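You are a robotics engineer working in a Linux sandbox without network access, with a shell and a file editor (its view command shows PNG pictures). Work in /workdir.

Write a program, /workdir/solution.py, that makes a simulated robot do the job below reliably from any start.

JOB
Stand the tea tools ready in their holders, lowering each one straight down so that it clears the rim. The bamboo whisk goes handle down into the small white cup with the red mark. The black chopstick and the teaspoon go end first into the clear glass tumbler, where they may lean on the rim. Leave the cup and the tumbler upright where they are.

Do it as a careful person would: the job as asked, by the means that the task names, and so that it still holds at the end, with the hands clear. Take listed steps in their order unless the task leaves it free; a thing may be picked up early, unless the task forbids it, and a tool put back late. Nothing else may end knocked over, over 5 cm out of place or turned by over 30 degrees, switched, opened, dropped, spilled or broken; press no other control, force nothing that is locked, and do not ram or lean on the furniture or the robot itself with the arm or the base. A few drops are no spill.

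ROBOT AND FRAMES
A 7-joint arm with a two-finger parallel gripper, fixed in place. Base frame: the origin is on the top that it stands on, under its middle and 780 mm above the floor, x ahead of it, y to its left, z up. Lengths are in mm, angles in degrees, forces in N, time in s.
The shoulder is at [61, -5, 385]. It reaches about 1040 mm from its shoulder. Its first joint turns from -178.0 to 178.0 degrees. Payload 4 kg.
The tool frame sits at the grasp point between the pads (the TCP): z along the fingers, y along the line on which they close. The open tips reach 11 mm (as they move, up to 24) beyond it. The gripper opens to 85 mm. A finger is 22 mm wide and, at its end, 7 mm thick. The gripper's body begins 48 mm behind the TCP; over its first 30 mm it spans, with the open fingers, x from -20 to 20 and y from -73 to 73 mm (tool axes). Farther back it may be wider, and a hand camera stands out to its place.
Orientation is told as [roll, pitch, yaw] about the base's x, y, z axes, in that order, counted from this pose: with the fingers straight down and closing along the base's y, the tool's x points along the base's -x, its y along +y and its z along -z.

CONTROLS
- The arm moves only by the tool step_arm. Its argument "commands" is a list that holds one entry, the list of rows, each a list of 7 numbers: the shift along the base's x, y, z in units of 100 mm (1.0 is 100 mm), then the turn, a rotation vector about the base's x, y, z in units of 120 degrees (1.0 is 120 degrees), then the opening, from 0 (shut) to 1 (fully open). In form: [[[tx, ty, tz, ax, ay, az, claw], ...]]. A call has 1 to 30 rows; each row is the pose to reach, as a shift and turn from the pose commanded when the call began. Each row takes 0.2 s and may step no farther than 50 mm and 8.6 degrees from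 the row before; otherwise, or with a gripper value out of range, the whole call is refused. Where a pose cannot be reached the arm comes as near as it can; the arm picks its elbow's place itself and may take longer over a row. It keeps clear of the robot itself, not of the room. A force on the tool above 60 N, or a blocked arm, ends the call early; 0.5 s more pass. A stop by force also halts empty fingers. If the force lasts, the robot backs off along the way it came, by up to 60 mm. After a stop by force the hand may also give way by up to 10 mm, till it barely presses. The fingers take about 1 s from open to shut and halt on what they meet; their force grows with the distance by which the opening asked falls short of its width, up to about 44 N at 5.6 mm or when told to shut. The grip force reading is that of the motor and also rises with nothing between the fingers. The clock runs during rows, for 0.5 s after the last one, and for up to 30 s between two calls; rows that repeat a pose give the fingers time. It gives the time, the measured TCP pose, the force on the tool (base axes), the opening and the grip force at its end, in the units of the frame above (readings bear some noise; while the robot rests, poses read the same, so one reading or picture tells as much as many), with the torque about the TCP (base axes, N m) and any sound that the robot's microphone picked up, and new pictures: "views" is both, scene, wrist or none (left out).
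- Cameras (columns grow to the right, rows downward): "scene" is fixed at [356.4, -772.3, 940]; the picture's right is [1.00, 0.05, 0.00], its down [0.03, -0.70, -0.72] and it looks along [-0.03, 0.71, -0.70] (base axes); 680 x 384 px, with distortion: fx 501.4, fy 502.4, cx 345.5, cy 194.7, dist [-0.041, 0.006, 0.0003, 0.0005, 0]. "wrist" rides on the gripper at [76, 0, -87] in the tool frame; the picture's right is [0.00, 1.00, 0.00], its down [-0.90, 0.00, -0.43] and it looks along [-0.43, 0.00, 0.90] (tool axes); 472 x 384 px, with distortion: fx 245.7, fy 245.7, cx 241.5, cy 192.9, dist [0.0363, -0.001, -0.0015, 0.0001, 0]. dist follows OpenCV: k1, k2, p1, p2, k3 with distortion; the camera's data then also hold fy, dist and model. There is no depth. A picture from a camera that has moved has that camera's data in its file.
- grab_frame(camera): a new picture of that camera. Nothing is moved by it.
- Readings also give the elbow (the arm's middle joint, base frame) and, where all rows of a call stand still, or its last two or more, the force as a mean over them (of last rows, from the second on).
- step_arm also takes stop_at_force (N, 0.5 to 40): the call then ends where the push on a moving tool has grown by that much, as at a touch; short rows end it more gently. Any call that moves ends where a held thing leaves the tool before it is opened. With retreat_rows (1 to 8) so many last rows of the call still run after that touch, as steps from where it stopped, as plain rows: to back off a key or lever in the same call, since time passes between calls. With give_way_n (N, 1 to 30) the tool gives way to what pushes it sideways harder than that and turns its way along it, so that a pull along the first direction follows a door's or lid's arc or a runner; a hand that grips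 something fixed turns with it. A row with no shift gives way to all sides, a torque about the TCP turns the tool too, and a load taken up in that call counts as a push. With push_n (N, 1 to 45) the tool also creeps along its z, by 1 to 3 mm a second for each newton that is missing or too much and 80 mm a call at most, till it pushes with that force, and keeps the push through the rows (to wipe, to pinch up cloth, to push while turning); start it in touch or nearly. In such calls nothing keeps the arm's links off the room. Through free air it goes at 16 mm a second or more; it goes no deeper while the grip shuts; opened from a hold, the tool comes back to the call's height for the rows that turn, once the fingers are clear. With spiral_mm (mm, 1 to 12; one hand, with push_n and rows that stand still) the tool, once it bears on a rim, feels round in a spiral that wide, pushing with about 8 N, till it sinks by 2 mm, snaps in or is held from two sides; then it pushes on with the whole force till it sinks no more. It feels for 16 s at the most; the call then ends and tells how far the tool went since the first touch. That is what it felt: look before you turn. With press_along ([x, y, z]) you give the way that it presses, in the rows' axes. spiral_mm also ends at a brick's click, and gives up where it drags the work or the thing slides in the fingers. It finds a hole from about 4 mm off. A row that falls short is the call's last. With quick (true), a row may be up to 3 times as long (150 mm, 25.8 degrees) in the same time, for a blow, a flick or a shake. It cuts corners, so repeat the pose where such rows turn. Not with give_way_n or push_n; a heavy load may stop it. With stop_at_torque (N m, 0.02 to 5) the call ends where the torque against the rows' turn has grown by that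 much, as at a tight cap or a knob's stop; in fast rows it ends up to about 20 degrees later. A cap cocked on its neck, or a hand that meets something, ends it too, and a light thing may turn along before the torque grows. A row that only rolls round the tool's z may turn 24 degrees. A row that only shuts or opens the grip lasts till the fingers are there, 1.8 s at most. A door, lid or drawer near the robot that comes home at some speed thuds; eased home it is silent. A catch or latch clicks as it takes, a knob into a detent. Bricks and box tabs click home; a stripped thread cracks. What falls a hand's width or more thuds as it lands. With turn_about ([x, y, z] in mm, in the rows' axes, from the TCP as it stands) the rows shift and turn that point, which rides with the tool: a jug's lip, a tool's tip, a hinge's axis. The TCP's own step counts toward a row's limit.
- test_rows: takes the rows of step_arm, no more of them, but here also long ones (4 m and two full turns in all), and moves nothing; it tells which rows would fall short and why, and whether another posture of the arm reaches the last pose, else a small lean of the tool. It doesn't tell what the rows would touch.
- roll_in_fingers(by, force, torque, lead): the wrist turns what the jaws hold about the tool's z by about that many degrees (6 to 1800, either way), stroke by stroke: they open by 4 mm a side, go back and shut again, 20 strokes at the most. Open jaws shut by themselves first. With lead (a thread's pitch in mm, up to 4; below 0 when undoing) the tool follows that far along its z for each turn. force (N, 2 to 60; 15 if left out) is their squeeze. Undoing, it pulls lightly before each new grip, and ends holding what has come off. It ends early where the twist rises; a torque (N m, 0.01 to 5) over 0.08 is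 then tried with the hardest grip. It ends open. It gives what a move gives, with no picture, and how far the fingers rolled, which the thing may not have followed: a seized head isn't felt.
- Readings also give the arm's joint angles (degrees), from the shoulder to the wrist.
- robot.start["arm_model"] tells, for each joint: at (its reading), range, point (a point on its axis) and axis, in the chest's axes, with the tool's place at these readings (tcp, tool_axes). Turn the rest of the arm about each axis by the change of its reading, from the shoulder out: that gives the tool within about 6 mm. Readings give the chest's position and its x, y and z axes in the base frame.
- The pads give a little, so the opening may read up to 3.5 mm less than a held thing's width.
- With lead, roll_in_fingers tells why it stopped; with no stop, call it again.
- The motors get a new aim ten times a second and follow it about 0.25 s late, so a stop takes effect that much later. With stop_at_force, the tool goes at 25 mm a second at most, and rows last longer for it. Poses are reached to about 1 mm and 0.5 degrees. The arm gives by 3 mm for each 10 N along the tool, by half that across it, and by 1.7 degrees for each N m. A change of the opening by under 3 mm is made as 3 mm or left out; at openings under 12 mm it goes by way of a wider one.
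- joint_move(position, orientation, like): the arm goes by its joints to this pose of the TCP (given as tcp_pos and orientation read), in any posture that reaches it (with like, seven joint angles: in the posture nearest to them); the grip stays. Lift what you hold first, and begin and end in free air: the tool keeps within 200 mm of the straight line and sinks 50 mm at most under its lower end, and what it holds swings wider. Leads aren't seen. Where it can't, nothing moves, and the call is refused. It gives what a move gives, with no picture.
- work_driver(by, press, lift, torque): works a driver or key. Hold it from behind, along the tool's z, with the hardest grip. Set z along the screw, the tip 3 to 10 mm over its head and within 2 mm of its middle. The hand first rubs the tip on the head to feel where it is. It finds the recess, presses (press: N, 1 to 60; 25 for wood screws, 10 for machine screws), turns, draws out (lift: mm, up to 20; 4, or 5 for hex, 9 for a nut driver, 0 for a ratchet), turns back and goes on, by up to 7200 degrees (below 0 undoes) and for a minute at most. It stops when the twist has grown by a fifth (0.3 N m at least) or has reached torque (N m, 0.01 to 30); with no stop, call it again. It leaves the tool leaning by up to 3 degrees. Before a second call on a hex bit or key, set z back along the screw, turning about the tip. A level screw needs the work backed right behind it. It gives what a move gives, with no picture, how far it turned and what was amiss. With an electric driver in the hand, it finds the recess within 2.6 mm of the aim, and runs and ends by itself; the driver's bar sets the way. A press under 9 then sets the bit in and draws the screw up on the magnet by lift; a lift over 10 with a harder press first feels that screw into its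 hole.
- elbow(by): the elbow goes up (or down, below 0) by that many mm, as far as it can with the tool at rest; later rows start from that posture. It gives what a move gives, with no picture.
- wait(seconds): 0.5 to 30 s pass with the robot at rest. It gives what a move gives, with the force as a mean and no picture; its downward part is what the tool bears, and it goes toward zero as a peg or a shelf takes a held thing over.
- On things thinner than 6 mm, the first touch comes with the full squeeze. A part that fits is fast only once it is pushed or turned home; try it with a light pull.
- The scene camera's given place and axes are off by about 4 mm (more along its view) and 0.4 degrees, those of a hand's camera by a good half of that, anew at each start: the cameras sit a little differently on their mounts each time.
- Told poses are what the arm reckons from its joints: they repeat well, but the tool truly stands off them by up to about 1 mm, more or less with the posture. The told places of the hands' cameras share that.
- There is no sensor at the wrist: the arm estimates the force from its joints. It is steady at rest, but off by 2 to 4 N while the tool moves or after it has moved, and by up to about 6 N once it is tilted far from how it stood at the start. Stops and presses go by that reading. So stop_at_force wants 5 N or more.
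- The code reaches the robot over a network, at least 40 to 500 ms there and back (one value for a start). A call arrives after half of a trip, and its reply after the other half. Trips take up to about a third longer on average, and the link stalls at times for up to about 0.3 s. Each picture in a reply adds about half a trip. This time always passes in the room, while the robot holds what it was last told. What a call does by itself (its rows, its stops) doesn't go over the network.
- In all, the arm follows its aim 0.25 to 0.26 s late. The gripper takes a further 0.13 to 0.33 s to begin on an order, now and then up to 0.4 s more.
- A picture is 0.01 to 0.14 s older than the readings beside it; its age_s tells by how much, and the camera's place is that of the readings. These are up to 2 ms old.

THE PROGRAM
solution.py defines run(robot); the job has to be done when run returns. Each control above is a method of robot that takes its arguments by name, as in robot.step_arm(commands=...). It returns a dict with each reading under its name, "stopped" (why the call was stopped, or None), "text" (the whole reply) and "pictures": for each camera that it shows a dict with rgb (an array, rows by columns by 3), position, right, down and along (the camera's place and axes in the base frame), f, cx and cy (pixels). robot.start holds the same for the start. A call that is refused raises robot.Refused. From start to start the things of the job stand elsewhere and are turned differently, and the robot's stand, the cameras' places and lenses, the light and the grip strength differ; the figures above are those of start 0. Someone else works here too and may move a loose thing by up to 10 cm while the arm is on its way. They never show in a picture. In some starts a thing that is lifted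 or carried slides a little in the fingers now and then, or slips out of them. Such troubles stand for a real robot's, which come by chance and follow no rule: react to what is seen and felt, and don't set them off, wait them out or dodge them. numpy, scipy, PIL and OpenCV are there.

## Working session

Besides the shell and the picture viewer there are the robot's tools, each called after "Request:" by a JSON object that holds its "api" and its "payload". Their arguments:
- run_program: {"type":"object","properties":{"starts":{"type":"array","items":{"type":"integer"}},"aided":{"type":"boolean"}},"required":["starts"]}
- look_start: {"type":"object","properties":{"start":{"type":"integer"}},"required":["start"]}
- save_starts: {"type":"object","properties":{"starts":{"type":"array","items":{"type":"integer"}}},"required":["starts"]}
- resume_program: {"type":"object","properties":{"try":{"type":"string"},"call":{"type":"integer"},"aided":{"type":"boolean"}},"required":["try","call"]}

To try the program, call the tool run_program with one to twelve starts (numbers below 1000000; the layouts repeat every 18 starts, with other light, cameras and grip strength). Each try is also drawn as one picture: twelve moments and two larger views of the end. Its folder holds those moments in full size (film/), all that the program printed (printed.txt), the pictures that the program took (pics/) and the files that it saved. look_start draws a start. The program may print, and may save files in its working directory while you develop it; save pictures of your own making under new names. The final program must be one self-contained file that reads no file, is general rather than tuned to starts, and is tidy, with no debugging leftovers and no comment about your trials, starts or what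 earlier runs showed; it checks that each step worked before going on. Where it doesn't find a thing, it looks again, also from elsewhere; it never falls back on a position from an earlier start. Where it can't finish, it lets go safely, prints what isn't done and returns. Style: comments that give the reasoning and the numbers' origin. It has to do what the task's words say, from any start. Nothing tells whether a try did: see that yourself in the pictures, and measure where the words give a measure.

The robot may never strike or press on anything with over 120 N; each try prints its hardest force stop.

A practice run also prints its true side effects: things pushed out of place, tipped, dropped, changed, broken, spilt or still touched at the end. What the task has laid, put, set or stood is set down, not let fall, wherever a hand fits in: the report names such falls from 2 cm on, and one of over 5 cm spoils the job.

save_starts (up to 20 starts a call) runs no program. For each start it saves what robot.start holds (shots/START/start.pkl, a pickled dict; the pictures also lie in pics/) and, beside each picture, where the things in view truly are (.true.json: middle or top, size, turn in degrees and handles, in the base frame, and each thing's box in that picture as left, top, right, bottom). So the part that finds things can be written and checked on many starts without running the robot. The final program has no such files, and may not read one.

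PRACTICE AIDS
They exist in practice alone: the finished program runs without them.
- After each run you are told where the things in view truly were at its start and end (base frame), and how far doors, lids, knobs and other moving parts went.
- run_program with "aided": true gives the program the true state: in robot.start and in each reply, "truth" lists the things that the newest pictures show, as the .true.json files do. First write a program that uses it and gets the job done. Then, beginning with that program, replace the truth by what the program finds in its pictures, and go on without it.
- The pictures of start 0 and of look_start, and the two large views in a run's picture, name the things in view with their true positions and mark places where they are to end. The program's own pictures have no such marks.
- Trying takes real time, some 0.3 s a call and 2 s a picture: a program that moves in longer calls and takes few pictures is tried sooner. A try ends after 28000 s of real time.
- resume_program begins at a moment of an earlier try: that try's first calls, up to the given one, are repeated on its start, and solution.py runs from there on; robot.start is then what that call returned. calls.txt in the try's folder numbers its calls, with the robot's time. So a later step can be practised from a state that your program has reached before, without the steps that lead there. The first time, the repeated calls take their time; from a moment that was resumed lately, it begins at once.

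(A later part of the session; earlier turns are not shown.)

```bash
cd /workdir && cat src/a_head.py src/b_things.py src/c_arm.py
```

```text
"""Stand the whisk in the small cup, then the chopstick and the teaspoon in the tumbler.

The hand camera sweeps the counter, and shapes of known size are matched to its pictures.
Each tool is then handled in a loop of look, plan, move and look again, so a tool that was
shifted, upturned or lost from the fingers is simply found and taken anew.

Lengths are in mm and angles in degrees, in the base frame; the counter is the plane z = 0.
A hand pose is (x, y, z, heading, tilt, lean). The heading is the way that the camera's side of
the hand faces; it is not wrapped, as it also tells how the wrist is wound. The tilt swings the
fingers from straight down toward the heading, and the lean swings them to the left of it.
Most functions take whole arrays of poses or points, so that many options are weighed at once.
"""
import copy
import itertools
from collections import Counter
from contextlib import suppress
from dataclasses import dataclass, replace
from functools import cache, cached_property

import cv2
import numpy as np
from scipy import ndimage
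from scipy.spatial.transform import Rotation

UP = np.array([0.0, 0.0, 1.0])


# ---------------------------------------------------------------- geometry

def level(heading):
    """The level unit vector at this heading."""
    angle = np.radians(heading)
    return np.stack([np.cos(angle), np.sin(angle), 0 * angle], -1)


def bearing(vector):
    return np.degrees(np.arctan2(vector[..., 1], vector[..., 0]))


def wrap(angle):
    return (angle + 180) % 360 - 180


def norm(vector):
    return np.linalg.norm(vector, axis=-1)


def dot(a, b):
    return np.einsum("...i,...i", a, b)


def unit(vector):
    return vector / norm(vector)[..., None]


def frame(axis):
    """Three axes, as rows, of which the last is this one."""
    side = unit(np.cross(axis, [0.6, 0.5, 0.62]))  # any slant that nothing lies along will do
    return np.stack([side, np.cross(axis, side), axis], -2)


def axes(pose):
    """The hand's x, y and z axes, as columns."""
    angles = pose[..., [3, 5, 4]] * [1, 1, -1]
    turn = Rotation.from_euler("ZXY", angles.reshape(-1, 3), degrees=True)
    return turn.as_matrix().reshape(*angles.shape, 3) * [1, -1, -1]


def pose_of(point, turn, about):
    """The pose at this point with these axes; about is a heading near to it."""
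    heading = about + wrap(bearing(turn[..., 1]) + 90 - about)
    tilt, lean = np.degrees([np.arctan2(turn[..., 2, 0], -turn[..., 2, 2]), np.arcsin(-turn[..., 2, 1])])
    return np.concatenate([point, np.stack([heading, tilt, lean], -1)], -1)


def attitude(heading, tilt, lean):
    return axes(np.array([0, 0, 0, heading, tilt, lean]))


def turn_between(old, new):
    """The rotation vector that takes the old axes to the new ones."""
    return Rotation.from_matrix(new @ old.swapaxes(-1, -2)).as_rotvec(degrees=True)


def shifted(pose, shift):
    return pose + np.concatenate([shift, 0 * shift], -1)


def raised(pose, by):
    return shifted(pose, np.multiply.outer(by, UP))


def way(*poses):
    """The poses in a row; arrays of poses give as many ways."""
    return np.stack(np.broadcast_arrays(*poses), -2)


def subdivide(ways, shift, turn):
    """The ways, without their first pose, in steps of at most this shift and turn."""
    poses, steps = np.moveaxis(ways, -2, 0), []
    for a, b in zip(poses, poses[1:]):
        count = max(norm((b - a)[..., :3]).max() / shift, abs(b - a)[..., 3:].sum(-1).max() / turn, 1)
        steps.extend(np.linspace(a, b, int(np.ceil(count)) + 1)[1:])
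    return way(*steps)


def rods(*rows):
    """Balls (x, y, z, radius) that fill rods (start, end, radius) and their mirror images in y."""
    balls = np.vstack([np.linspace((*a, r), (*b, r), int(norm(np.subtract(b, a)) / (r + 4)) + 2) for a, b, r in rows])
    return np.unique(np.vstack([balls, balls * [1, -1, 1, 1]]), axis=0)


def carried(points, poses):
    """Where points that are set out in the hand's axes come to be at each of the poses."""
    return poses[..., None, :3] + points[:, :3] @ axes(poses).swapaxes(-1, -2)


# ---------------------------------------------------------------- the things

# Outlines as (distance from the foot, radius), measured on the things. The foot of a tool is
# the end that should go down: the whisk's handle, the chopstick's tip, the spoon's bowl.
OUTLINES = {
    "whisk": ((0, 10.5), (51, 11.5), (70, 20), (84, 26), (95, 29), (108, 26)),
    "chopstick": ((0, 1.8), (115, 2.8), (230, 3.5)),
    "teaspoon": ((0, 2), (6, 9), (15, 13.5), (25, 14.5), (36, 12), (47, 3), (70, 3), (132, 4.7), (140, 3)),
    "cup": ((0, 24), (45, 26)),
    "tumbler": ((0, 35), (92, 40)),
    "cup stack": ((0, 32), (105, 49), (198, 49)),
    "mixing bowl": ((0, 70), (50, 112), (98, 135)),
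    "tea bowl": ((0, 40), (25, 60), (59, 62)),
    "dish": ((0, 25), (25, 42)),
}
BAND, CROWN = 52, 95  # from the whisk's foot to its black band, and to where it is widest
HOLDERS = {"whisk": "cup", "chopstick": "tumbler", "teaspoon": "tumbler"}  # the job, in its order
FLOORS = {"cup": 5.0, "tumbler": 12.0}  # height of a holder's inner floor
WALL = 2.5  # thickness of a holder's wall
RESTING = {"chopstick": 3.0, "teaspoon": 6.0}  # height of the axis of a tool that lies
# (distance from the foot, height) that the pads must get under to hold a tool that lies; a spoon arches.
WAISTS = {"chopstick": OUTLINES["chopstick"], "teaspoon": ((55, 9.5), (128, 0))}
FAR = 75  # distances beyond this are of no interest


@cache
def distance_table(name):
    """Distances to a thing by (along its axis + FAR, out from its axis); holders are hollow."""
    outline = np.array(OUTLINES[name])
    along, out = np.mgrid[-FAR:outline[-1, 0] + FAR, :outline[:, 1].max() + FAR]
    depth = np.interp(along, *outline.T, left=-1, right=-1) - out
    return ndimage.distance_transform_edt((depth < 0) | ((depth > WALL) & (along > FLOORS.get(name, np.inf))))


@dataclass(frozen=True, eq=False)
class Thing:
    """A thing's place: its foot and the unit vector from there to its other end."""

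    name: str
    foot: np.ndarray
    axis: np.ndarray
    flipped: bool = False  # the other end counts as the foot

    @property
    def length(self):
        return OUTLINES[self.name][-1][0]

    @property
    def middle(self):
        return self.at(self.length / 2)

    @cached_property
    def balls(self):
        """Balls that fill a tool, from its foot along -z and with its width along y."""
        along = np.arange(2, self.length, 7)
        radii = self.radius(along)
        thick = np.minimum(radii, 5 if self.name == "teaspoon" else along + 4)  # a spoon is flat
        return rods(*[((0, 0, -s), (0, r - t, -s), t) for s, r, t in zip(along, radii, thick)])

    def at(self, along):
        return self.foot + np.multiply.outer(along, self.axis)

    def radius(self, along):
        return np.interp(self.length - along if self.flipped else along, *np.transpose(OUTLINES[self.name]))

    def beside(self, points):
        """How far the points are from an upright vessel, seen from above."""
        return norm((points - self.foot)[..., :2]) - self.radius(self.length)

    def stands_in(self, holder):
        """Whether a tool is as the job wants it: a stick on either end, the whisk upright on its handle."""
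        if self.name == "whisk":  # its crown is at most 11 off the cup's axis; leaning on the rim, at least 26
            return self.axis[2] > 0 and norm((self.at(CROWN) - holder.foot)[:2]) < 19
        return abs(self.axis[2]) > 0.6 and holder.beside(self.at(0 if self.axis[2] > 0 else self.length)) < 5

    def hull(self, margin):
        """Rings of points round the thing, this far out from it."""
        rings = [level(np.arange(0, 360, 15)) * (radius + margin) + along * UP for along, radius in OUTLINES[self.name]]
        return self.foot + np.vstack(rings) @ frame(self.axis)

    def rim(self, margin):
        """A vessel's rim as short convex pieces, each given by points this far out from it."""
        ring = self.at(self.length) + (self.radius(self.length) - WALL / 2) * level(np.arange(0, 361, 20))
        ball = margin * np.vstack([level(np.arange(0, 360, 45)), UP, -UP])
        return [np.vstack([a + ball, b + ball]) for a, b in itertools.pairwise(ring)]

    def other_way(self):
        return Thing(self.name, self.at(self.length), -self.axis, not self.flipped)

    def distance(self, points):
        if self.flipped:
            return self.other_way().distance(points)
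        table, offset = distance_table(self.name), points - self.foot
        along = offset @ self.axis
        out = np.sqrt(abs(dot(offset, offset) - along ** 2))
        return table[np.clip(along + FAR + 0.5, 0, len(table) - 1).astype(int),
                     np.minimum(out + 0.5, table.shape[1] - 1).astype(int)]


def lying_whisk(middle, heading):
    """A whisk on its side, crown toward the heading: it rests on its handle's end and its crown."""
    slope = np.arctan((29 - 10.5) / CROWN)
    axis = np.cos(slope) * level(heading) + np.sin(slope) * UP
    return Thing("whisk", np.r_[(middle - 54 * axis)[:2], 10.5], axis)


# ---------------------------------------------------------------- the arm

OPEN = 85.0
CLEAR_Z = 240.0  # over the tallest things: the cup stack, and the chopstick once it is in the tumbler
WRIST = 310.0  # from the TCP back to the wrist's middle, by the arm model


class Setback(Exception):
    """A step did not work out; the caller looks again and makes a new attempt."""


def finger_reach(width):
    """How far the tips stand beyond the TCP: they swing on links of 57, from 11 (open) to 24."""
    return min(24.0, np.sqrt(57.2 ** 2 - (width / 2 - 5) ** 2) - 32)


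@cache
def hand_balls(width):
    """The hand at this opening, measured in side views of it."""
    pad, tip = width / 2, finger_reach(width)
    knuckle = (9, min(54 + 0.17 * width, 60), -64 - 0.3 * width)
    return rods(
        *[((x, pad + 3, tip - 3), (x, pad + 3, tip - 34), 4) for x in (-8, 8)],  # pads
        ((0, pad + 6, tip - 10), (0, pad + 6, tip - 42), 7),  # their backs
        *[((x, pad + 24, tip - 51), (x, *knuckle[1:]), 8) for x in (-9, 9)],  # outer links
        *[((x, pad + 6, tip - 46), (x, 13, -77), 8) for x in (-12, 12)],  # inner links
        ((0, 8, -68), (0, 22, -88), 20),  # palm
        *[((x, 0, -115), (x, y, -115), 12) for x, y in ((-20, 20), (0, 28), (20, 20))],  # the body's edge
        ((0, 0, -142), (0, 0, -260), 41),  # body
        ((0, 0, -285), (0, 0, -WRIST - 25), 50),  # wrist
        ((-43, 0, -97), (-43, 0, -112), 17),  # plug
        ((82, 0, -102), (82, 0, -102), 20),  # hand camera
        ((45, 0, -122), (62, 0, -113), 8),  # its strut
        *[((x, 10, -156), (x, 32, -156), 17) for x in (48, 66)])  # the arm's own camera housing


def lowest(pose):
    """The height of the hand's lowest point, whatever its opening."""
    balls = np.vstack([hand_balls(0), hand_balls(OPEN)])
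    return (carried(balls, pose)[..., 2] - balls[:, 3]).min(-1)


def overhead(pose):
    """The pose over this one at which the hand can travel over all things."""
    return raised(pose, np.maximum(CLEAR_Z - lowest(pose), 0))


class Kinematics:
    """Foretells the joint angles along ways: the arm moves its joints as little as it can."""

    def __init__(self, start):
        self.model = {key: np.array(value, float) for key, value in start["arm_model"].items()}
        self.chest = np.array(start["chest position"]), np.array(start["chest axes"]).T
        self.shoulder = self.forward(self.model["at"][None])[2][0, 1]

    def forward(self, joints):
        """For rows of joint angles: the TCP, the tool's axes, and each joint's point and axis."""
        model, shift = self.model, self.chest[0]
        turn = np.tile(self.chest[1], (len(joints), 1, 1))
        points, spins = [], []
        for point, axis, angles in zip(model["point"], model["axis"], (joints - model["at"]).T):
            points.append(turn @ point + shift)
            spins.append(turn @ axis)
            turn = turn @ Rotation.from_rotvec(np.outer(angles, axis), degrees=True).as_matrix()
            shift = points[-1] - turn @ point
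        return turn @ model["tcp"] + shift, turn @ model["tool_axes"].T, np.stack(points, 1), np.stack(spins, 1)

    def follow(self, joints, ways):
        """The joints at each way's end, and the least room to a joint's end along it."""
        joints, room = np.tile(joints, (len(ways), 1)), np.full(len(ways), np.inf)
        low, high = self.model["range"].T
        for poses in np.moveaxis(subdivide(ways, 60, 20), 1, 0):
            aim = axes(poses)
            for _ in range(2):
                tcp, tool, points, spins = self.forward(joints)
                effect = np.concatenate([np.cross(spins, tcp[:, None] - points) / 1000, spins], 2)
                error = np.c_[(poses[:, :3] - tcp) / 1000, np.radians(turn_between(tool, aim))]
                step = effect @ np.linalg.solve(effect.swapaxes(1, 2) @ effect + 1e-6 * np.eye(6), error[..., None])
                joints += np.degrees(step[..., 0])
            # A straight elbow is where the reach ends, so it counts as an end 10 degrees early.
            room = np.c_[room, joints - low, high - joints, joints[:, 3] - 12].min(1)
            # No good either: a step that does not settle, or an elbow that comes down to the things.
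            room[(abs(step).max((1, 2)) > 0.14) | (points[:, 3, 2] < CLEAR_Z + 125)] = -1
        return joints, room


class Arm:
    """Moves the hand through poses, and keeps track of the pose last commanded."""

    def __init__(self, robot):
        self.robot = robot
        self.kinematics = Kinematics(robot.start)
        self.reading = robot.start
        self.width = min(self.reading["opening"], OPEN)
        self.trail = []  # the poses passed since the fingers last moved
        # With the last joint at zero, the camera's side of the hand faces away from the shoulder.
        self.pose = pose_of(*self.measured, self.outward(self.measured[0]) + self.joints[6])

    @property
    def joints(self):
        return np.array(self.reading["joint angles"], float)

    @property
    def measured(self):
        """The TCP and the tool's axes as last read."""
        turn = Rotation.from_euler("xyz", self.reading["orientation"], degrees=True)
        return np.array(self.reading["tcp_pos"]), turn.as_matrix() * [-1, 1, -1]

    @property
    def holding(self):
        """Whether something keeps the fingers from the opening that was asked."""
        return self.reading["opening"] > self.width + 1

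    def outward(self, point):
        return bearing(point[..., :3] - self.kinematics.shoulder)

    def windings(self, poses):
        """(index, whole turns to add) for each way to wind the wrist to one of these poses.

        The last joint turns 175 either way, and the elbow adds a little to that.
        """
        turns = 360 * np.arange(-2, 3)
        index, which = np.nonzero(abs((poses[:, 3] - self.outward(poses))[:, None] + turns) < 195)
        return index, np.outer(turns[which], [0, 0, 0, 1, 0, 0])

    def rows(self, poses):
        shift, turn = poses[:, :3] - self.pose[:3], turn_between(axes(self.pose), axes(poses))
        return [np.c_[shift / 100, turn / 120, np.full(len(poses), self.width / OPEN)].tolist()]

    def move(self, *poses, speed=200.0, feel=None):
        """Go through the poses at this speed (mm/s). With feel (N), tell whether a touch ended it."""
        steps = subdivide(way(self.pose, *poses), speed * 0.2, min(8.0, speed / 15))
        options = {"stop_at_force": feel} if feel else {}
        # 20 rows of 8 degrees stay under the half turn at which a rotation vector wraps.
        for part in np.split(steps, range(20, len(steps), 20)):
            rows = self.rows(part)
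            if not feel and "would fall short" in self.robot.test_rows(commands=rows):
                raise Setback("the way is out of reach")
            self.reading = self.robot.step_arm(commands=rows, **options)
            tcp, tool = self.measured
            reason = self.reading["stopped"] or ("out of reach" if "out of reach" in self.reading["text"] else None)
            if reason or norm(tcp - part[-1, :3]) > 5 or norm(turn_between(tool, axes(part[-1]))) > 3:
                self.pose = pose_of(tcp, tool, part[len(part) // 2, 3])  # after a stop, rows count from here
                self.trail.extend(part[:abs(part - self.pose).sum(1).argmin()])
                if feel and (not reason or "force" in reason):  # a light thing may hold the tool up short of a stop
                    return True
                raise Setback(f"the move ended early ({reason or 'it fell short'})")
            self.pose = part[-1]
            self.trail.extend(part)
        return False

    def grip(self, width):
        if width != self.width:
            self.width, self.trail = width, [self.pose]
            self.reading = self.robot.step_arm(commands=self.rows(way(*[self.pose] * 3)))

    def crossings(self, goals):
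        """Ways up and over the things to above the goals, with their last joints and their room.

        Where the straight way strains a joint, the hand does its turning at half reach instead.
        """
        start, goals, shoulder = overhead(self.pose), overhead(goals), self.kinematics.shoulder
        options = []
        for pull in (0, 1):
            inner = [shifted(pose, pull * (shoulder + 480 * level(self.outward(pose)) - pose[..., :3]) * [1, 1, 0])
                     for pose in (start, goals)]
            ways = way(self.pose, start, *inner, goals)
            options.append((ways, *self.kinematics.follow(self.joints, ways)))
        better = (options[0][2] < 8) & (options[1][2] >= options[0][2])
        for straight, pulled in zip(*options):
            straight[better] = pulled[better]
        return options[0]

    def travel(self, goal):
        """Go to above the goal. If something stops the hand, it draws back to where it was free."""
        _, start, *onward = self.crossings(goal[None])[0][0]
        try:
            self.move(start, *onward)
        except Setback:
            self.move(start)
            raise

    def raise_elbow(self):
        """The elbow drifts sideways as the hand turns; on top it leaves the joints most room."""
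        if abs(self.joints[2]) > 15:
            self.reading = self.robot.elbow(by=300)
```

```bash
cd /workdir && cat src/d_plan.py
```

```text
# ---------------------------------------------------------------- planning

LEAST_GAP, GOOD_GAP = 3.0, 20.0  # things are placed to about 3, so a smaller gap may be none
LEAST_ROOM, GOOD_ROOM = 2.0, 15.0  # degrees left to a joint's end


def penalty(value, least, good):
    """Nothing from good on, 10 at least, and ruled out below that."""
    return np.where(value < least, np.inf, 10 * (np.maximum(good - value, 0) / (good - least)) ** 2)


def gaps(balls, ways, things):
    """For each way, the least gap between the things and balls that ride along it."""
    centres = carried(balls, ways).reshape(-1, 3)
    distance = np.full(len(centres), float(FAR))
    x, y, z = centres.T.astype(np.float32, order="C")
    for thing in things:
        ends, wide = thing.at([0, thing.length]), FAR + max(radius for _, radius in OUTLINES[thing.name])
        low, high = ends.min(0) - wide, ends.max(0) + [wide, wide, FAR]
        near = np.flatnonzero((x > low[0]) & (x < high[0]) & (y > low[1]) & (y < high[1]) & (z < high[2]))
        distance[near] = np.minimum(distance[near], thing.distance(centres[near]))
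    return (distance.reshape(*ways.shape[:-1], -1) - balls[:, 3]).min((-1, -2))


def column(poses, height):
    """The ways straight up from the poses."""
    return raised(poses[..., None, :], np.linspace(0, height, int(height / 25) + 2))


@dataclass(frozen=True)
class Grasp:
    """How a tool sits in the hand.

    A held tool has a pose like the hand's, with its foot in the place of the TCP and the way from
    its top to its foot in the place of the fingers: tilt 0 is upright, 90 is lying foot ahead.
    """

    thing: Thing
    along: float  # from the foot to the point on the tool's axis that is between the pads
    seat: tuple  # where that point is in the hand's axes
    bend: float  # the hand's tilt when the tool is upright
    skew: float = 0.0  # and its lean

    @property
    def kind(self):
        return self.thing.flipped, round(self.bend / 10), self.skew

    @property
    def by_crown(self):
        return self.thing.name == "whisk" and not self.thing.flipped

    @property
    def width(self):
        return 2 * self.thing.radius(self.along)

    @property
    def spread(self):
        """The opening for coming and going: it leaves 8 a side, twice what the camera may be off."""
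        return 2 * round(self.width / 2) + 16

    @cached_property
    def fan(self):
        """The room that the tool takes up if it slides round in the fingers, by up to 16 degrees."""
        turns, pivot = Rotation.from_euler("y", [[-16], [-8], [0], [8], [16]], degrees=True), -self.along * UP
        balls = self.thing.balls
        return np.vstack([np.c_[turn.apply(balls[:, :3] - pivot) + pivot, balls[:, 3]] for turn in turns])

    @cached_property
    def turn(self):
        return attitude(0, 0, 0).T @ attitude(0, self.bend, self.skew)

    def hand(self, pose):
        """The hand's pose for this pose of the tool."""
        tool = axes(pose)
        hand = tool @ self.turn
        return pose_of(pose[..., :3] - self.along * tool[..., 2] - hand @ self.seat, hand, pose[..., 3])

    def pose(self, hand):
        """The tool's pose for this pose of the hand."""
        tool = axes(hand) @ self.turn.T
        return pose_of(hand[:3] + axes(hand) @ self.seat + self.along * tool[:, 2], tool, hand[3])

    def held(self, hand):
        """Where the tool is with the hand at this pose."""
        pose = self.pose(hand)
        thing = replace(self.thing, foot=pose[:3], axis=-axes(pose)[:, 2])
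        return thing.other_way() if thing.flipped else thing

    def as_seen(self, tool, hand):
        """The grasp as it has turned out, if that is where the tool is with the hand at this pose."""
        x, y, z = -tool.axis @ axes(hand)
        seat = (tool.at(self.along) - hand[:3]) @ axes(hand)
        return Grasp(tool, self.along, tuple(seat), *np.degrees([np.arctan2(-x, z), np.arcsin(y)]))

    def leaving(self, hand):
        """The hand's way out from this pose: backward off a stick, and then up."""
        back = shifted(hand, -axes(hand)[..., 2] * (0 if self.thing.name == "whisk" else 40))
        return way(hand, back, overhead(back))


def resting_pose(thing, heading, lean=0.0):
    """A tool's pose where it rests, as near as can be to this heading and lean."""
    x = unit(np.cross(thing.axis, attitude(heading, 0, lean)[:, 1]))
    return pose_of(thing.foot, np.stack([x, np.cross(x, thing.axis), -thing.axis], -1), heading)


def stick_grasps(thing):
    """(cost, grasp, the tool's pose) for the chopstick or the spoon.

    The hand has to swing by a right angle, so it takes the tool tilted 30 degrees one way and
    ends 60 the other way. It takes it well up from the foot, to stay over the tumbler's rim, and
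    with the lowest corner of the pads on the counter. Either end may go first. The camera sees
    best from the foot's side, and a lean, which lifts one pad, is only for tight spots.
    """
    best, least = (136, 100) if thing.name == "chopstick" else (92, 68)
    for tool, extra in ((thing, 0), (thing.other_way(), 1 if thing.name == "chopstick" else 6)):
        for along, tilt, side in itertools.product(range(least, best + 37, 12), range(0, 60, 10), (1, -1)):
            if max(tool.radius(along + np.array([-13, 13]))) > 6:
                continue  # the spoon's bowl gives no hold
            angle = np.radians(tilt)
            depth = finger_reach(0) - (RESTING[thing.name] - 11 * np.sin(angle)) / np.cos(angle)
            grasp = Grasp(tool, along, (0, 0, depth), side * (tilt - 90))
            cost = extra + ((along - best) / 25) ** 2 + ((tilt - 25) / 18) ** 2 + 3 * (side < 0)
            corner = tool.at(along + (10 * side if tilt else 10))
            waist = np.interp(norm(corner - thing.foot), *np.transpose(WAISTS[thing.name]))
            for lean in (0, -5, 5, -10, 10, -15, 15):
                # Leaning, the hand rests on the outer edge of one open finger, 21 from the other pad when shut.
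                bite = penalty(waist - 21 * abs(np.sin(np.radians(lean))), 0.5, 4)
                yield cost + bite + abs(lean) / 1.5, grasp, resting_pose(tool, bearing(-side * tool.axis), lean)


def crown_grasps(whisk):
    """(cost, grasp, the tool's pose) for the whisk by its crown, which leaves the handle free for the cup.

    The crown is round enough to be taken aslant. With the hand bent back, its camera sees the handle too.
    """
    if whisk.axis[2] > 0.7:
        poses, bends = [(0, resting_pose(whisk, heading)) for heading in range(0, 360, 20)], range(-40, 50, 10)
    else:
        poses = [((lean / 10) ** 2, resting_pose(whisk, bearing(side * whisk.axis), lean))
                 for side in (1, -1) for lean in range(-16, 17, 8)]
        bends = (*range(-80, -15, 10), *range(20, 85, 10))
    for bend, skew in itertools.product(bends, (0, -9, 9, -17, 17)):
        grasp = Grasp(whisk, CROWN, (0, 0, 5), bend, skew)
        cost = ((bend + 15) / 25) ** 2 + 2 * (0 < bend < 60) + (skew / 8) ** 2
        for extra, pose in poses:
            yield cost + extra + ((pose[4] + bend) / 40) ** 2, grasp, pose


def handle_grasps(whisk):
    """The same by its handle, to take it to a free spot if its crown is underneath or hemmed in."""
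    tool = whisk.other_way()
    if tool.axis[2] > 0.7:
        poses, bends = [(0, resting_pose(tool, heading)) for heading in range(0, 360, 15)], range(-25, 90, 10)
    else:  # at a lean of 15, the lower finger just clears the counter
        poses = [(15 + (lean / 8) ** 2, resting_pose(tool, bearing(tool.axis), lean)) for lean in (0, -8, 8, -15, 15)]
        bends = range(55, 150, 10)
    for bend in bends:
        grasp = Grasp(tool, 80, (0, 0, 15), bend)
        for cost, pose in poses:
            yield cost + ((pose[4] + bend) / 30) ** 2, grasp, pose


def all_grasps(tool):
    if tool.name != "whisk":
        yield from stick_grasps(tool)
        return
    if tool.axis[2] > -0.7:
        yield from crown_grasps(tool)
    if tool.axis[2] < 0.7:
        yield from handle_grasps(tool)


@dataclass(frozen=True, eq=False)
class Plan:
    """The tool's poses: it is carried along route, sinks to down, leans to final and is let go."""

    cost: float
    grasp: Grasp
    route: np.ndarray
    down: np.ndarray
    final: np.ndarray

    def checked(self):
        if self is NO_PLAN:
            raise Setback("there is no clear way to take it to its place")
        return self


NO_PLAN = Plan(np.inf, None, None, None, None)


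class Planner:
    """Chooses a grasp, a way and a place that the arm reaches and that keep off all else."""

    def __init__(self, arm, scene, tool, holder, tried):
        self.arm, self.scene, self.tool, self.holder = arm, scene, tool, holder
        self.tried = tried.copy()  # how often each kind of grasp was used on this tool before
        self.others = [thing for thing in scene.things() if thing.name not in (tool.name, holder.name)]
        self.things = [*self.others, holder]
        self.places, self.on_counter = cache(self.places), cache(self.on_counter)

    def hand_cost(self, ways, grasp):
        """The cost of the hand's nearness to things along the ways, and of its first pose's reach."""
        first, balls = ways[..., 0, :], hand_balls(grasp.spread)
        body = balls if grasp.by_crown else balls[balls[:, 2] < -25]  # else the tips may touch the counter
        # Flat things such as gloves, up to 16 high, are not mapped: all behind the fingers stays over that.
        over = carried(body, first)[..., 2] - body[:, 3] - 16 * (body[:, 2] < -80)
        gap = np.minimum(gaps(balls, ways, self.things), over.min(-1))
        wrist = first[..., :3] - WRIST * axes(first)[..., 2]
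        # The room beyond the work is not mapped, so the wrist should not swing out into it.
        spare = np.maximum(norm(first[..., :2]), 600) + 60 - norm(wrist[..., :2])
        # The two long links, 420 and 315, put the wrist 250 to 730 from the shoulder.
        reach = 240 - abs(norm(wrist - self.arm.kinematics.shoulder) - 490)
        return penalty(gap, LEAST_GAP, GOOD_GAP) + penalty(spare, 0, 50) + penalty(reach, 0, 10)

    def winding_cost(self, hands):
        return ((hands[..., 3] - self.arm.outward(hands)) / 150) ** 2

    def picks(self):
        """(cost, grasp, the tool's pose) for each grasp that the hand can come down to."""
        for grasp, group in itertools.groupby(all_grasps(self.tool), lambda option: option[1]):
            costs, _, starts = map(np.array, zip(*group))
            hands = grasp.hand(starts)
            costs = costs + self.hand_cost(column(hands, 180), grasp)
            for i, turns in zip(*self.arm.windings(hands)):
                if np.isfinite(costs[i]):
                    yield costs[i] + self.winding_cost(hands[i] + turns), grasp, starts[i] + turns

    def in_cup(self):
        """The headings are finely spaced: beside a tall thing and at full reach, few of them will do."""
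        downs = np.array([(*self.holder.at(FLOORS["cup"]), heading, 0, 0) for heading in range(0, 360, 5)])
        return np.zeros(len(downs)), downs

    def in_tumbler(self, grasp):
        """For each heading, the spots where the tool sinks farthest from the wall and what is in it."""
        floor = self.holder.at(FLOORS["tumbler"])
        shifts = [(0, 0), *itertools.product((9, 17), range(0, 360, 45))]
        downs = np.array([[(*floor + out * level(h + turn), h, 0, 0) for out, turn in shifts]
                          for h in range(0, 360, 15)])
        sinking = raised(downs[..., None, :], np.arange(20, 100, 12))
        costs = (penalty(gaps(grasp.thing.balls, sinking, [self.holder]), 4, 18)
                 + penalty(gaps(grasp.thing.balls, sinking, self.others), -4, 10))
        rows, best = np.arange(len(downs))[:, None], np.argsort(costs, 1, kind="stable")[:, :2]
        return costs[rows, best].ravel(), downs[rows, best].reshape(-1, 6)

    def on_counter(self, flipped):
        """Free spots for a whisk that has to be gripped anew. This detour costs more with each attempt.

        Held by its handle, it is best laid down where the hand can then get at its crown. Failing
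        that, it is stood on its crown again. Standing it where it stood before would be of no use.
        """
        spots = list(itertools.product(self.scene.free_spots(self.things, self.tool.middle), range(0, 360, 30)))
        downs = np.array([(*spot, heading, 0, 0) for spot, heading in spots])
        useless = (abs(self.tool.axis[2]) > 0.99) & (norm(downs[:, :2] - self.tool.foot[:2]) < 45)
        costs = np.where(useless, np.inf, 30.0 * flipped)
        if flipped:
            lying = [(lying_whisk(spot, heading + 180), heading) for spot, heading in spots]
            regrasp = Grasp(self.tool, CROWN, (0, 0, 5), -60)
            hands = regrasp.hand(np.array([resting_pose(whisk, heading) for whisk, heading in lying]))
            costs = np.r_[costs, 2 * self.hand_cost(column(hands, 180), regrasp)]
            downs = np.vstack([downs, [resting_pose(whisk.other_way(), heading) for whisk, heading in lying]])
        room = gaps(replace(self.tool, flipped=flipped).balls, downs[:, None], self.things)
        costs += penalty(room, 10, 60) + norm(downs[:, :3] - self.tool.middle) / 30
        return 18 + 15 * self.tried.total() + costs, downs

    def descent(self, down):
        """The tool's poses on its way to down: 24 over the rim, just inside it, and over its spot.

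        It passes the tumbler's rim in the middle, which leaves most room if it has slid in the fingers.
        """
        over = raised(down, self.holder.length - FLOORS[self.holder.name])
        middle = shifted(over, (self.holder.foot - over[..., :3]) * [1, 1, 0] * (self.holder.name == "tumbler"))
        return raised(middle, 24), raised(middle, -12), raised(over, -20)

    def places(self, grasp):
        """The costs and the tool's poses of the places that leave the hand room."""
        if self.tool.name != "whisk":
            costs, downs = self.in_tumbler(grasp)
        elif grasp.thing.flipped:
            costs, downs = self.on_counter(True)
        else:
            costs, downs = map(np.concatenate, zip(self.in_cup(), self.on_counter(False)))
        hands, upward = grasp.hand(downs), way(downs, downs, *self.descent(downs)[::-1])
        costs = costs + self.hand_cost(grasp.hand(subdivide(upward, 25, 20)), grasp)
        index, turns = self.arm.windings(hands)
        return costs[index] + self.winding_cost(hands[index] + turns), downs[index] + turns

    def lift(self, grasp, start):
        """(cost, the tool's pose) once it is off the counter: drawn aside, if anything overhangs it."""
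        out, toward = np.array([(0, 0), *itertools.product((25, 60), range(0, 360, 45))]).T
        lifted = shifted(raised(start, 30 - out / 4), out[:, None] * level(toward))
        ways = subdivide(way(start, lifted, raised(lifted, 170)), 12, 12)
        costs = (out / 15 + penalty(gaps(grasp.thing.balls, ways, self.things), -2, 12)
                 + penalty(gaps(hand_balls(round(grasp.width)), grasp.hand(ways), self.things), 1, 10))
        return costs.min(), lifted[costs.argmin()]

    def route(self, grasp, start, down, joints):
        """(cost, the tool's poses, the joints at down): low and over the counter, in case it slips."""
        above = self.descent(down)[0]
        extra, swerve = np.array(list(itertools.product((0, 20, 55, 100, 165, 200), range(-180, 181, 60)))).T
        first, last = raised(start, above[2] - start[2] + extra), raised(above, extra)
        middle = shifted((first + last) / 2, np.outer(swerve, level(bearing(down - start) + 90)))
        across = subdivide(way(first, middle, last), 25, 12)
        centres = carried(np.array([[0, 0, -self.tool.length / 2]]), across)[..., 0, :]
        routes = way(first, *np.moveaxis(across, 1, 0), above)
        joints, room = self.arm.kinematics.follow(joints, grasp.hand(subdivide(way(
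            start, start, first, middle, last, down), 60, 20)))
        gap = np.minimum(gaps(grasp.fan, across, self.things),
                         gaps(hand_balls(round(grasp.width)), grasp.hand(across), self.things))
        costs = (extra / 30 + abs(swerve) / 90 + 10 * np.mean(~self.scene.on_counter(centres), 1)
                 + penalty(gap, LEAST_GAP + 8, GOOD_GAP) + penalty(room, LEAST_ROOM, GOOD_ROOM))
        best = costs.argmin()
        return costs[best], routes[best], joints[best]

    def leanings(self, grasp, down):
        """(cost, the tool's pose) for ways to lean it in the tumbler, so that it does not topple there.

        A tool comes to rest with its foot at the wall and its stem on the rim across from it. The
        hand takes it most of that way and stops short of both, so as not to push the light glass.
        The chopstick is best turned toward or from the arm and away from the spoon: the hand has to
        come from the side with the spoon, and then the spoon's flat faces it.
        """
        holder, floor = self.holder, FLOORS["tumbler"]
        yield (6.0 if self.tool.name == "chopstick" else 2.0), down  # the spoon's middle would sink by just 10
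        foot_room = holder.radius(floor) - WALL - grasp.thing.radius(15) - 6
        rim_room = holder.radius(holder.length) - WALL - 6
        for toward, share in itertools.product(range(0, 360, 30), (1, 0.5, 0)):
            foot = down[:3] + share * (holder.at(floor) - foot_room * level(toward) - down[:3])
            axis = unit(holder.at(holder.length) + rim_room * level(toward) - foot)
            cost = 1 - share
            if self.tool.name == "chopstick":
                spoon = next((thing for thing in self.others if thing.name == "teaspoon"), holder)
                cost += 3 * (1 - share) + 3 * (level(toward) @ level(self.arm.outward(foot) + 90)) ** 2
                cost += penalty(norm((foot + 200 * axis - spoon.middle)[:2]), 0, 160)
            yield cost, resting_pose(Thing(self.tool.name, foot, axis), down[3])

    def release(self, grasp, down, joints):
        """(cost, the tool's pose) for letting go, with a clear way out."""
        options = self.leanings(grasp, down) if self.holder.name == "tumbler" else [(0.0, down)]
        costs, finals = map(np.array, zip(*options))
        leaning, out = subdivide(way(down, finals), 8, 8), grasp.leaving(grasp.hand(finals))
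        hands = np.concatenate([grasp.hand(leaning), subdivide(out, 25, 20)], 1)
        _, room = self.arm.kinematics.follow(joints, np.concatenate([hands[:, :1], out], 1))
        costs = (costs + penalty(gaps(hand_balls(grasp.spread), hands, self.things), LEAST_GAP, GOOD_GAP) / 2
                 + penalty(gaps(grasp.thing.balls, leaning, self.others), -4, 4) + penalty(room, LEAST_ROOM, GOOD_ROOM))
        return costs.min(), finals[costs.argmin()]

    def delivery(self, cost, grasp, lead, joints):
        """Plans for the two most promising places, for a tool that first goes through the poses of lead."""
        costs, downs = self.places(grasp)
        costs, downs = cost + costs[np.isfinite(cost + costs)], downs[np.isfinite(cost + costs)]
        if not len(downs):
            return
        start, height = lead[-1], self.holder.length
        ways = subdivide(way(start, start, raised(start, height), raised(downs, height), downs), 60, 20)
        _, room = self.arm.kinematics.follow(joints, grasp.hand(ways))
        costs = costs + abs(downs[:, 3] - start[3]) / 120
        for i in np.argsort(costs + penalty(room, -1, GOOD_ROOM) * 3)[:2]:
            route_cost, route, there = self.route(grasp, start, downs[i], joints)
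            if np.isfinite(route_cost):
                release_cost, final = self.release(grasp, downs[i], there)
                yield Plan(costs[i] + route_cost + release_cost, grasp, way(*lead, *route), downs[i], final)

    def onward(self, grasp):
        """The best plan for a tool that is in the hand already."""
        plans = self.delivery(0, grasp, [grasp.pose(self.arm.pose)], self.arm.joints)
        return min([NO_PLAN, *plans], key=lambda plan: plan.cost).checked()

    def plan(self):
        """The best plan for the whole move. Kinds of grasp that were tried before cost more, so as not to fail alike.

        Grasps are worked out in full in the order of their promise: the more of them, the worse the best plan so far.
        """
        picks = [(cost + 3 * self.tried[grasp.kind], grasp, start) for cost, grasp, start in self.picks()]
        picks = [(cost + self.places(grasp)[0].min(), cost, grasp, start) for cost, grasp, start in picks]
        picks = sorted((pick for pick in picks if np.isfinite(pick[0])), key=lambda pick: pick[0])[:300]
        best, weighed = NO_PLAN, Counter()
        if picks:
            hands = np.array([grasp.hand(start) for _, _, grasp, start in picks])
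            ways = np.concatenate([self.arm.crossings(hands)[0], hands[:, None]], 1)
            joints, room = self.arm.kinematics.follow(self.arm.joints, ways)
            strain = penalty(room, LEAST_ROOM, GOOD_ROOM)
            promise = strain + [pick[0] for pick in picks]
            for i in np.argsort(promise):
                if promise[i] >= best.cost - 3 or weighed.total() >= min(3 + best.cost / 3, 40):
                    break
                _, cost, grasp, start = picks[i]
                kind = grasp.kind, start[3] // 180
                if weighed[kind] < (1 if best.grasp else 2):
                    weighed[kind] += 1
                    lift_cost, lifted = self.lift(grasp, start)
                    plans = self.delivery(cost + strain[i] + lift_cost, grasp, [start, lifted], joints[i])
                    best = min([best, *plans], key=lambda plan: plan.cost)
        return best.checked()
```

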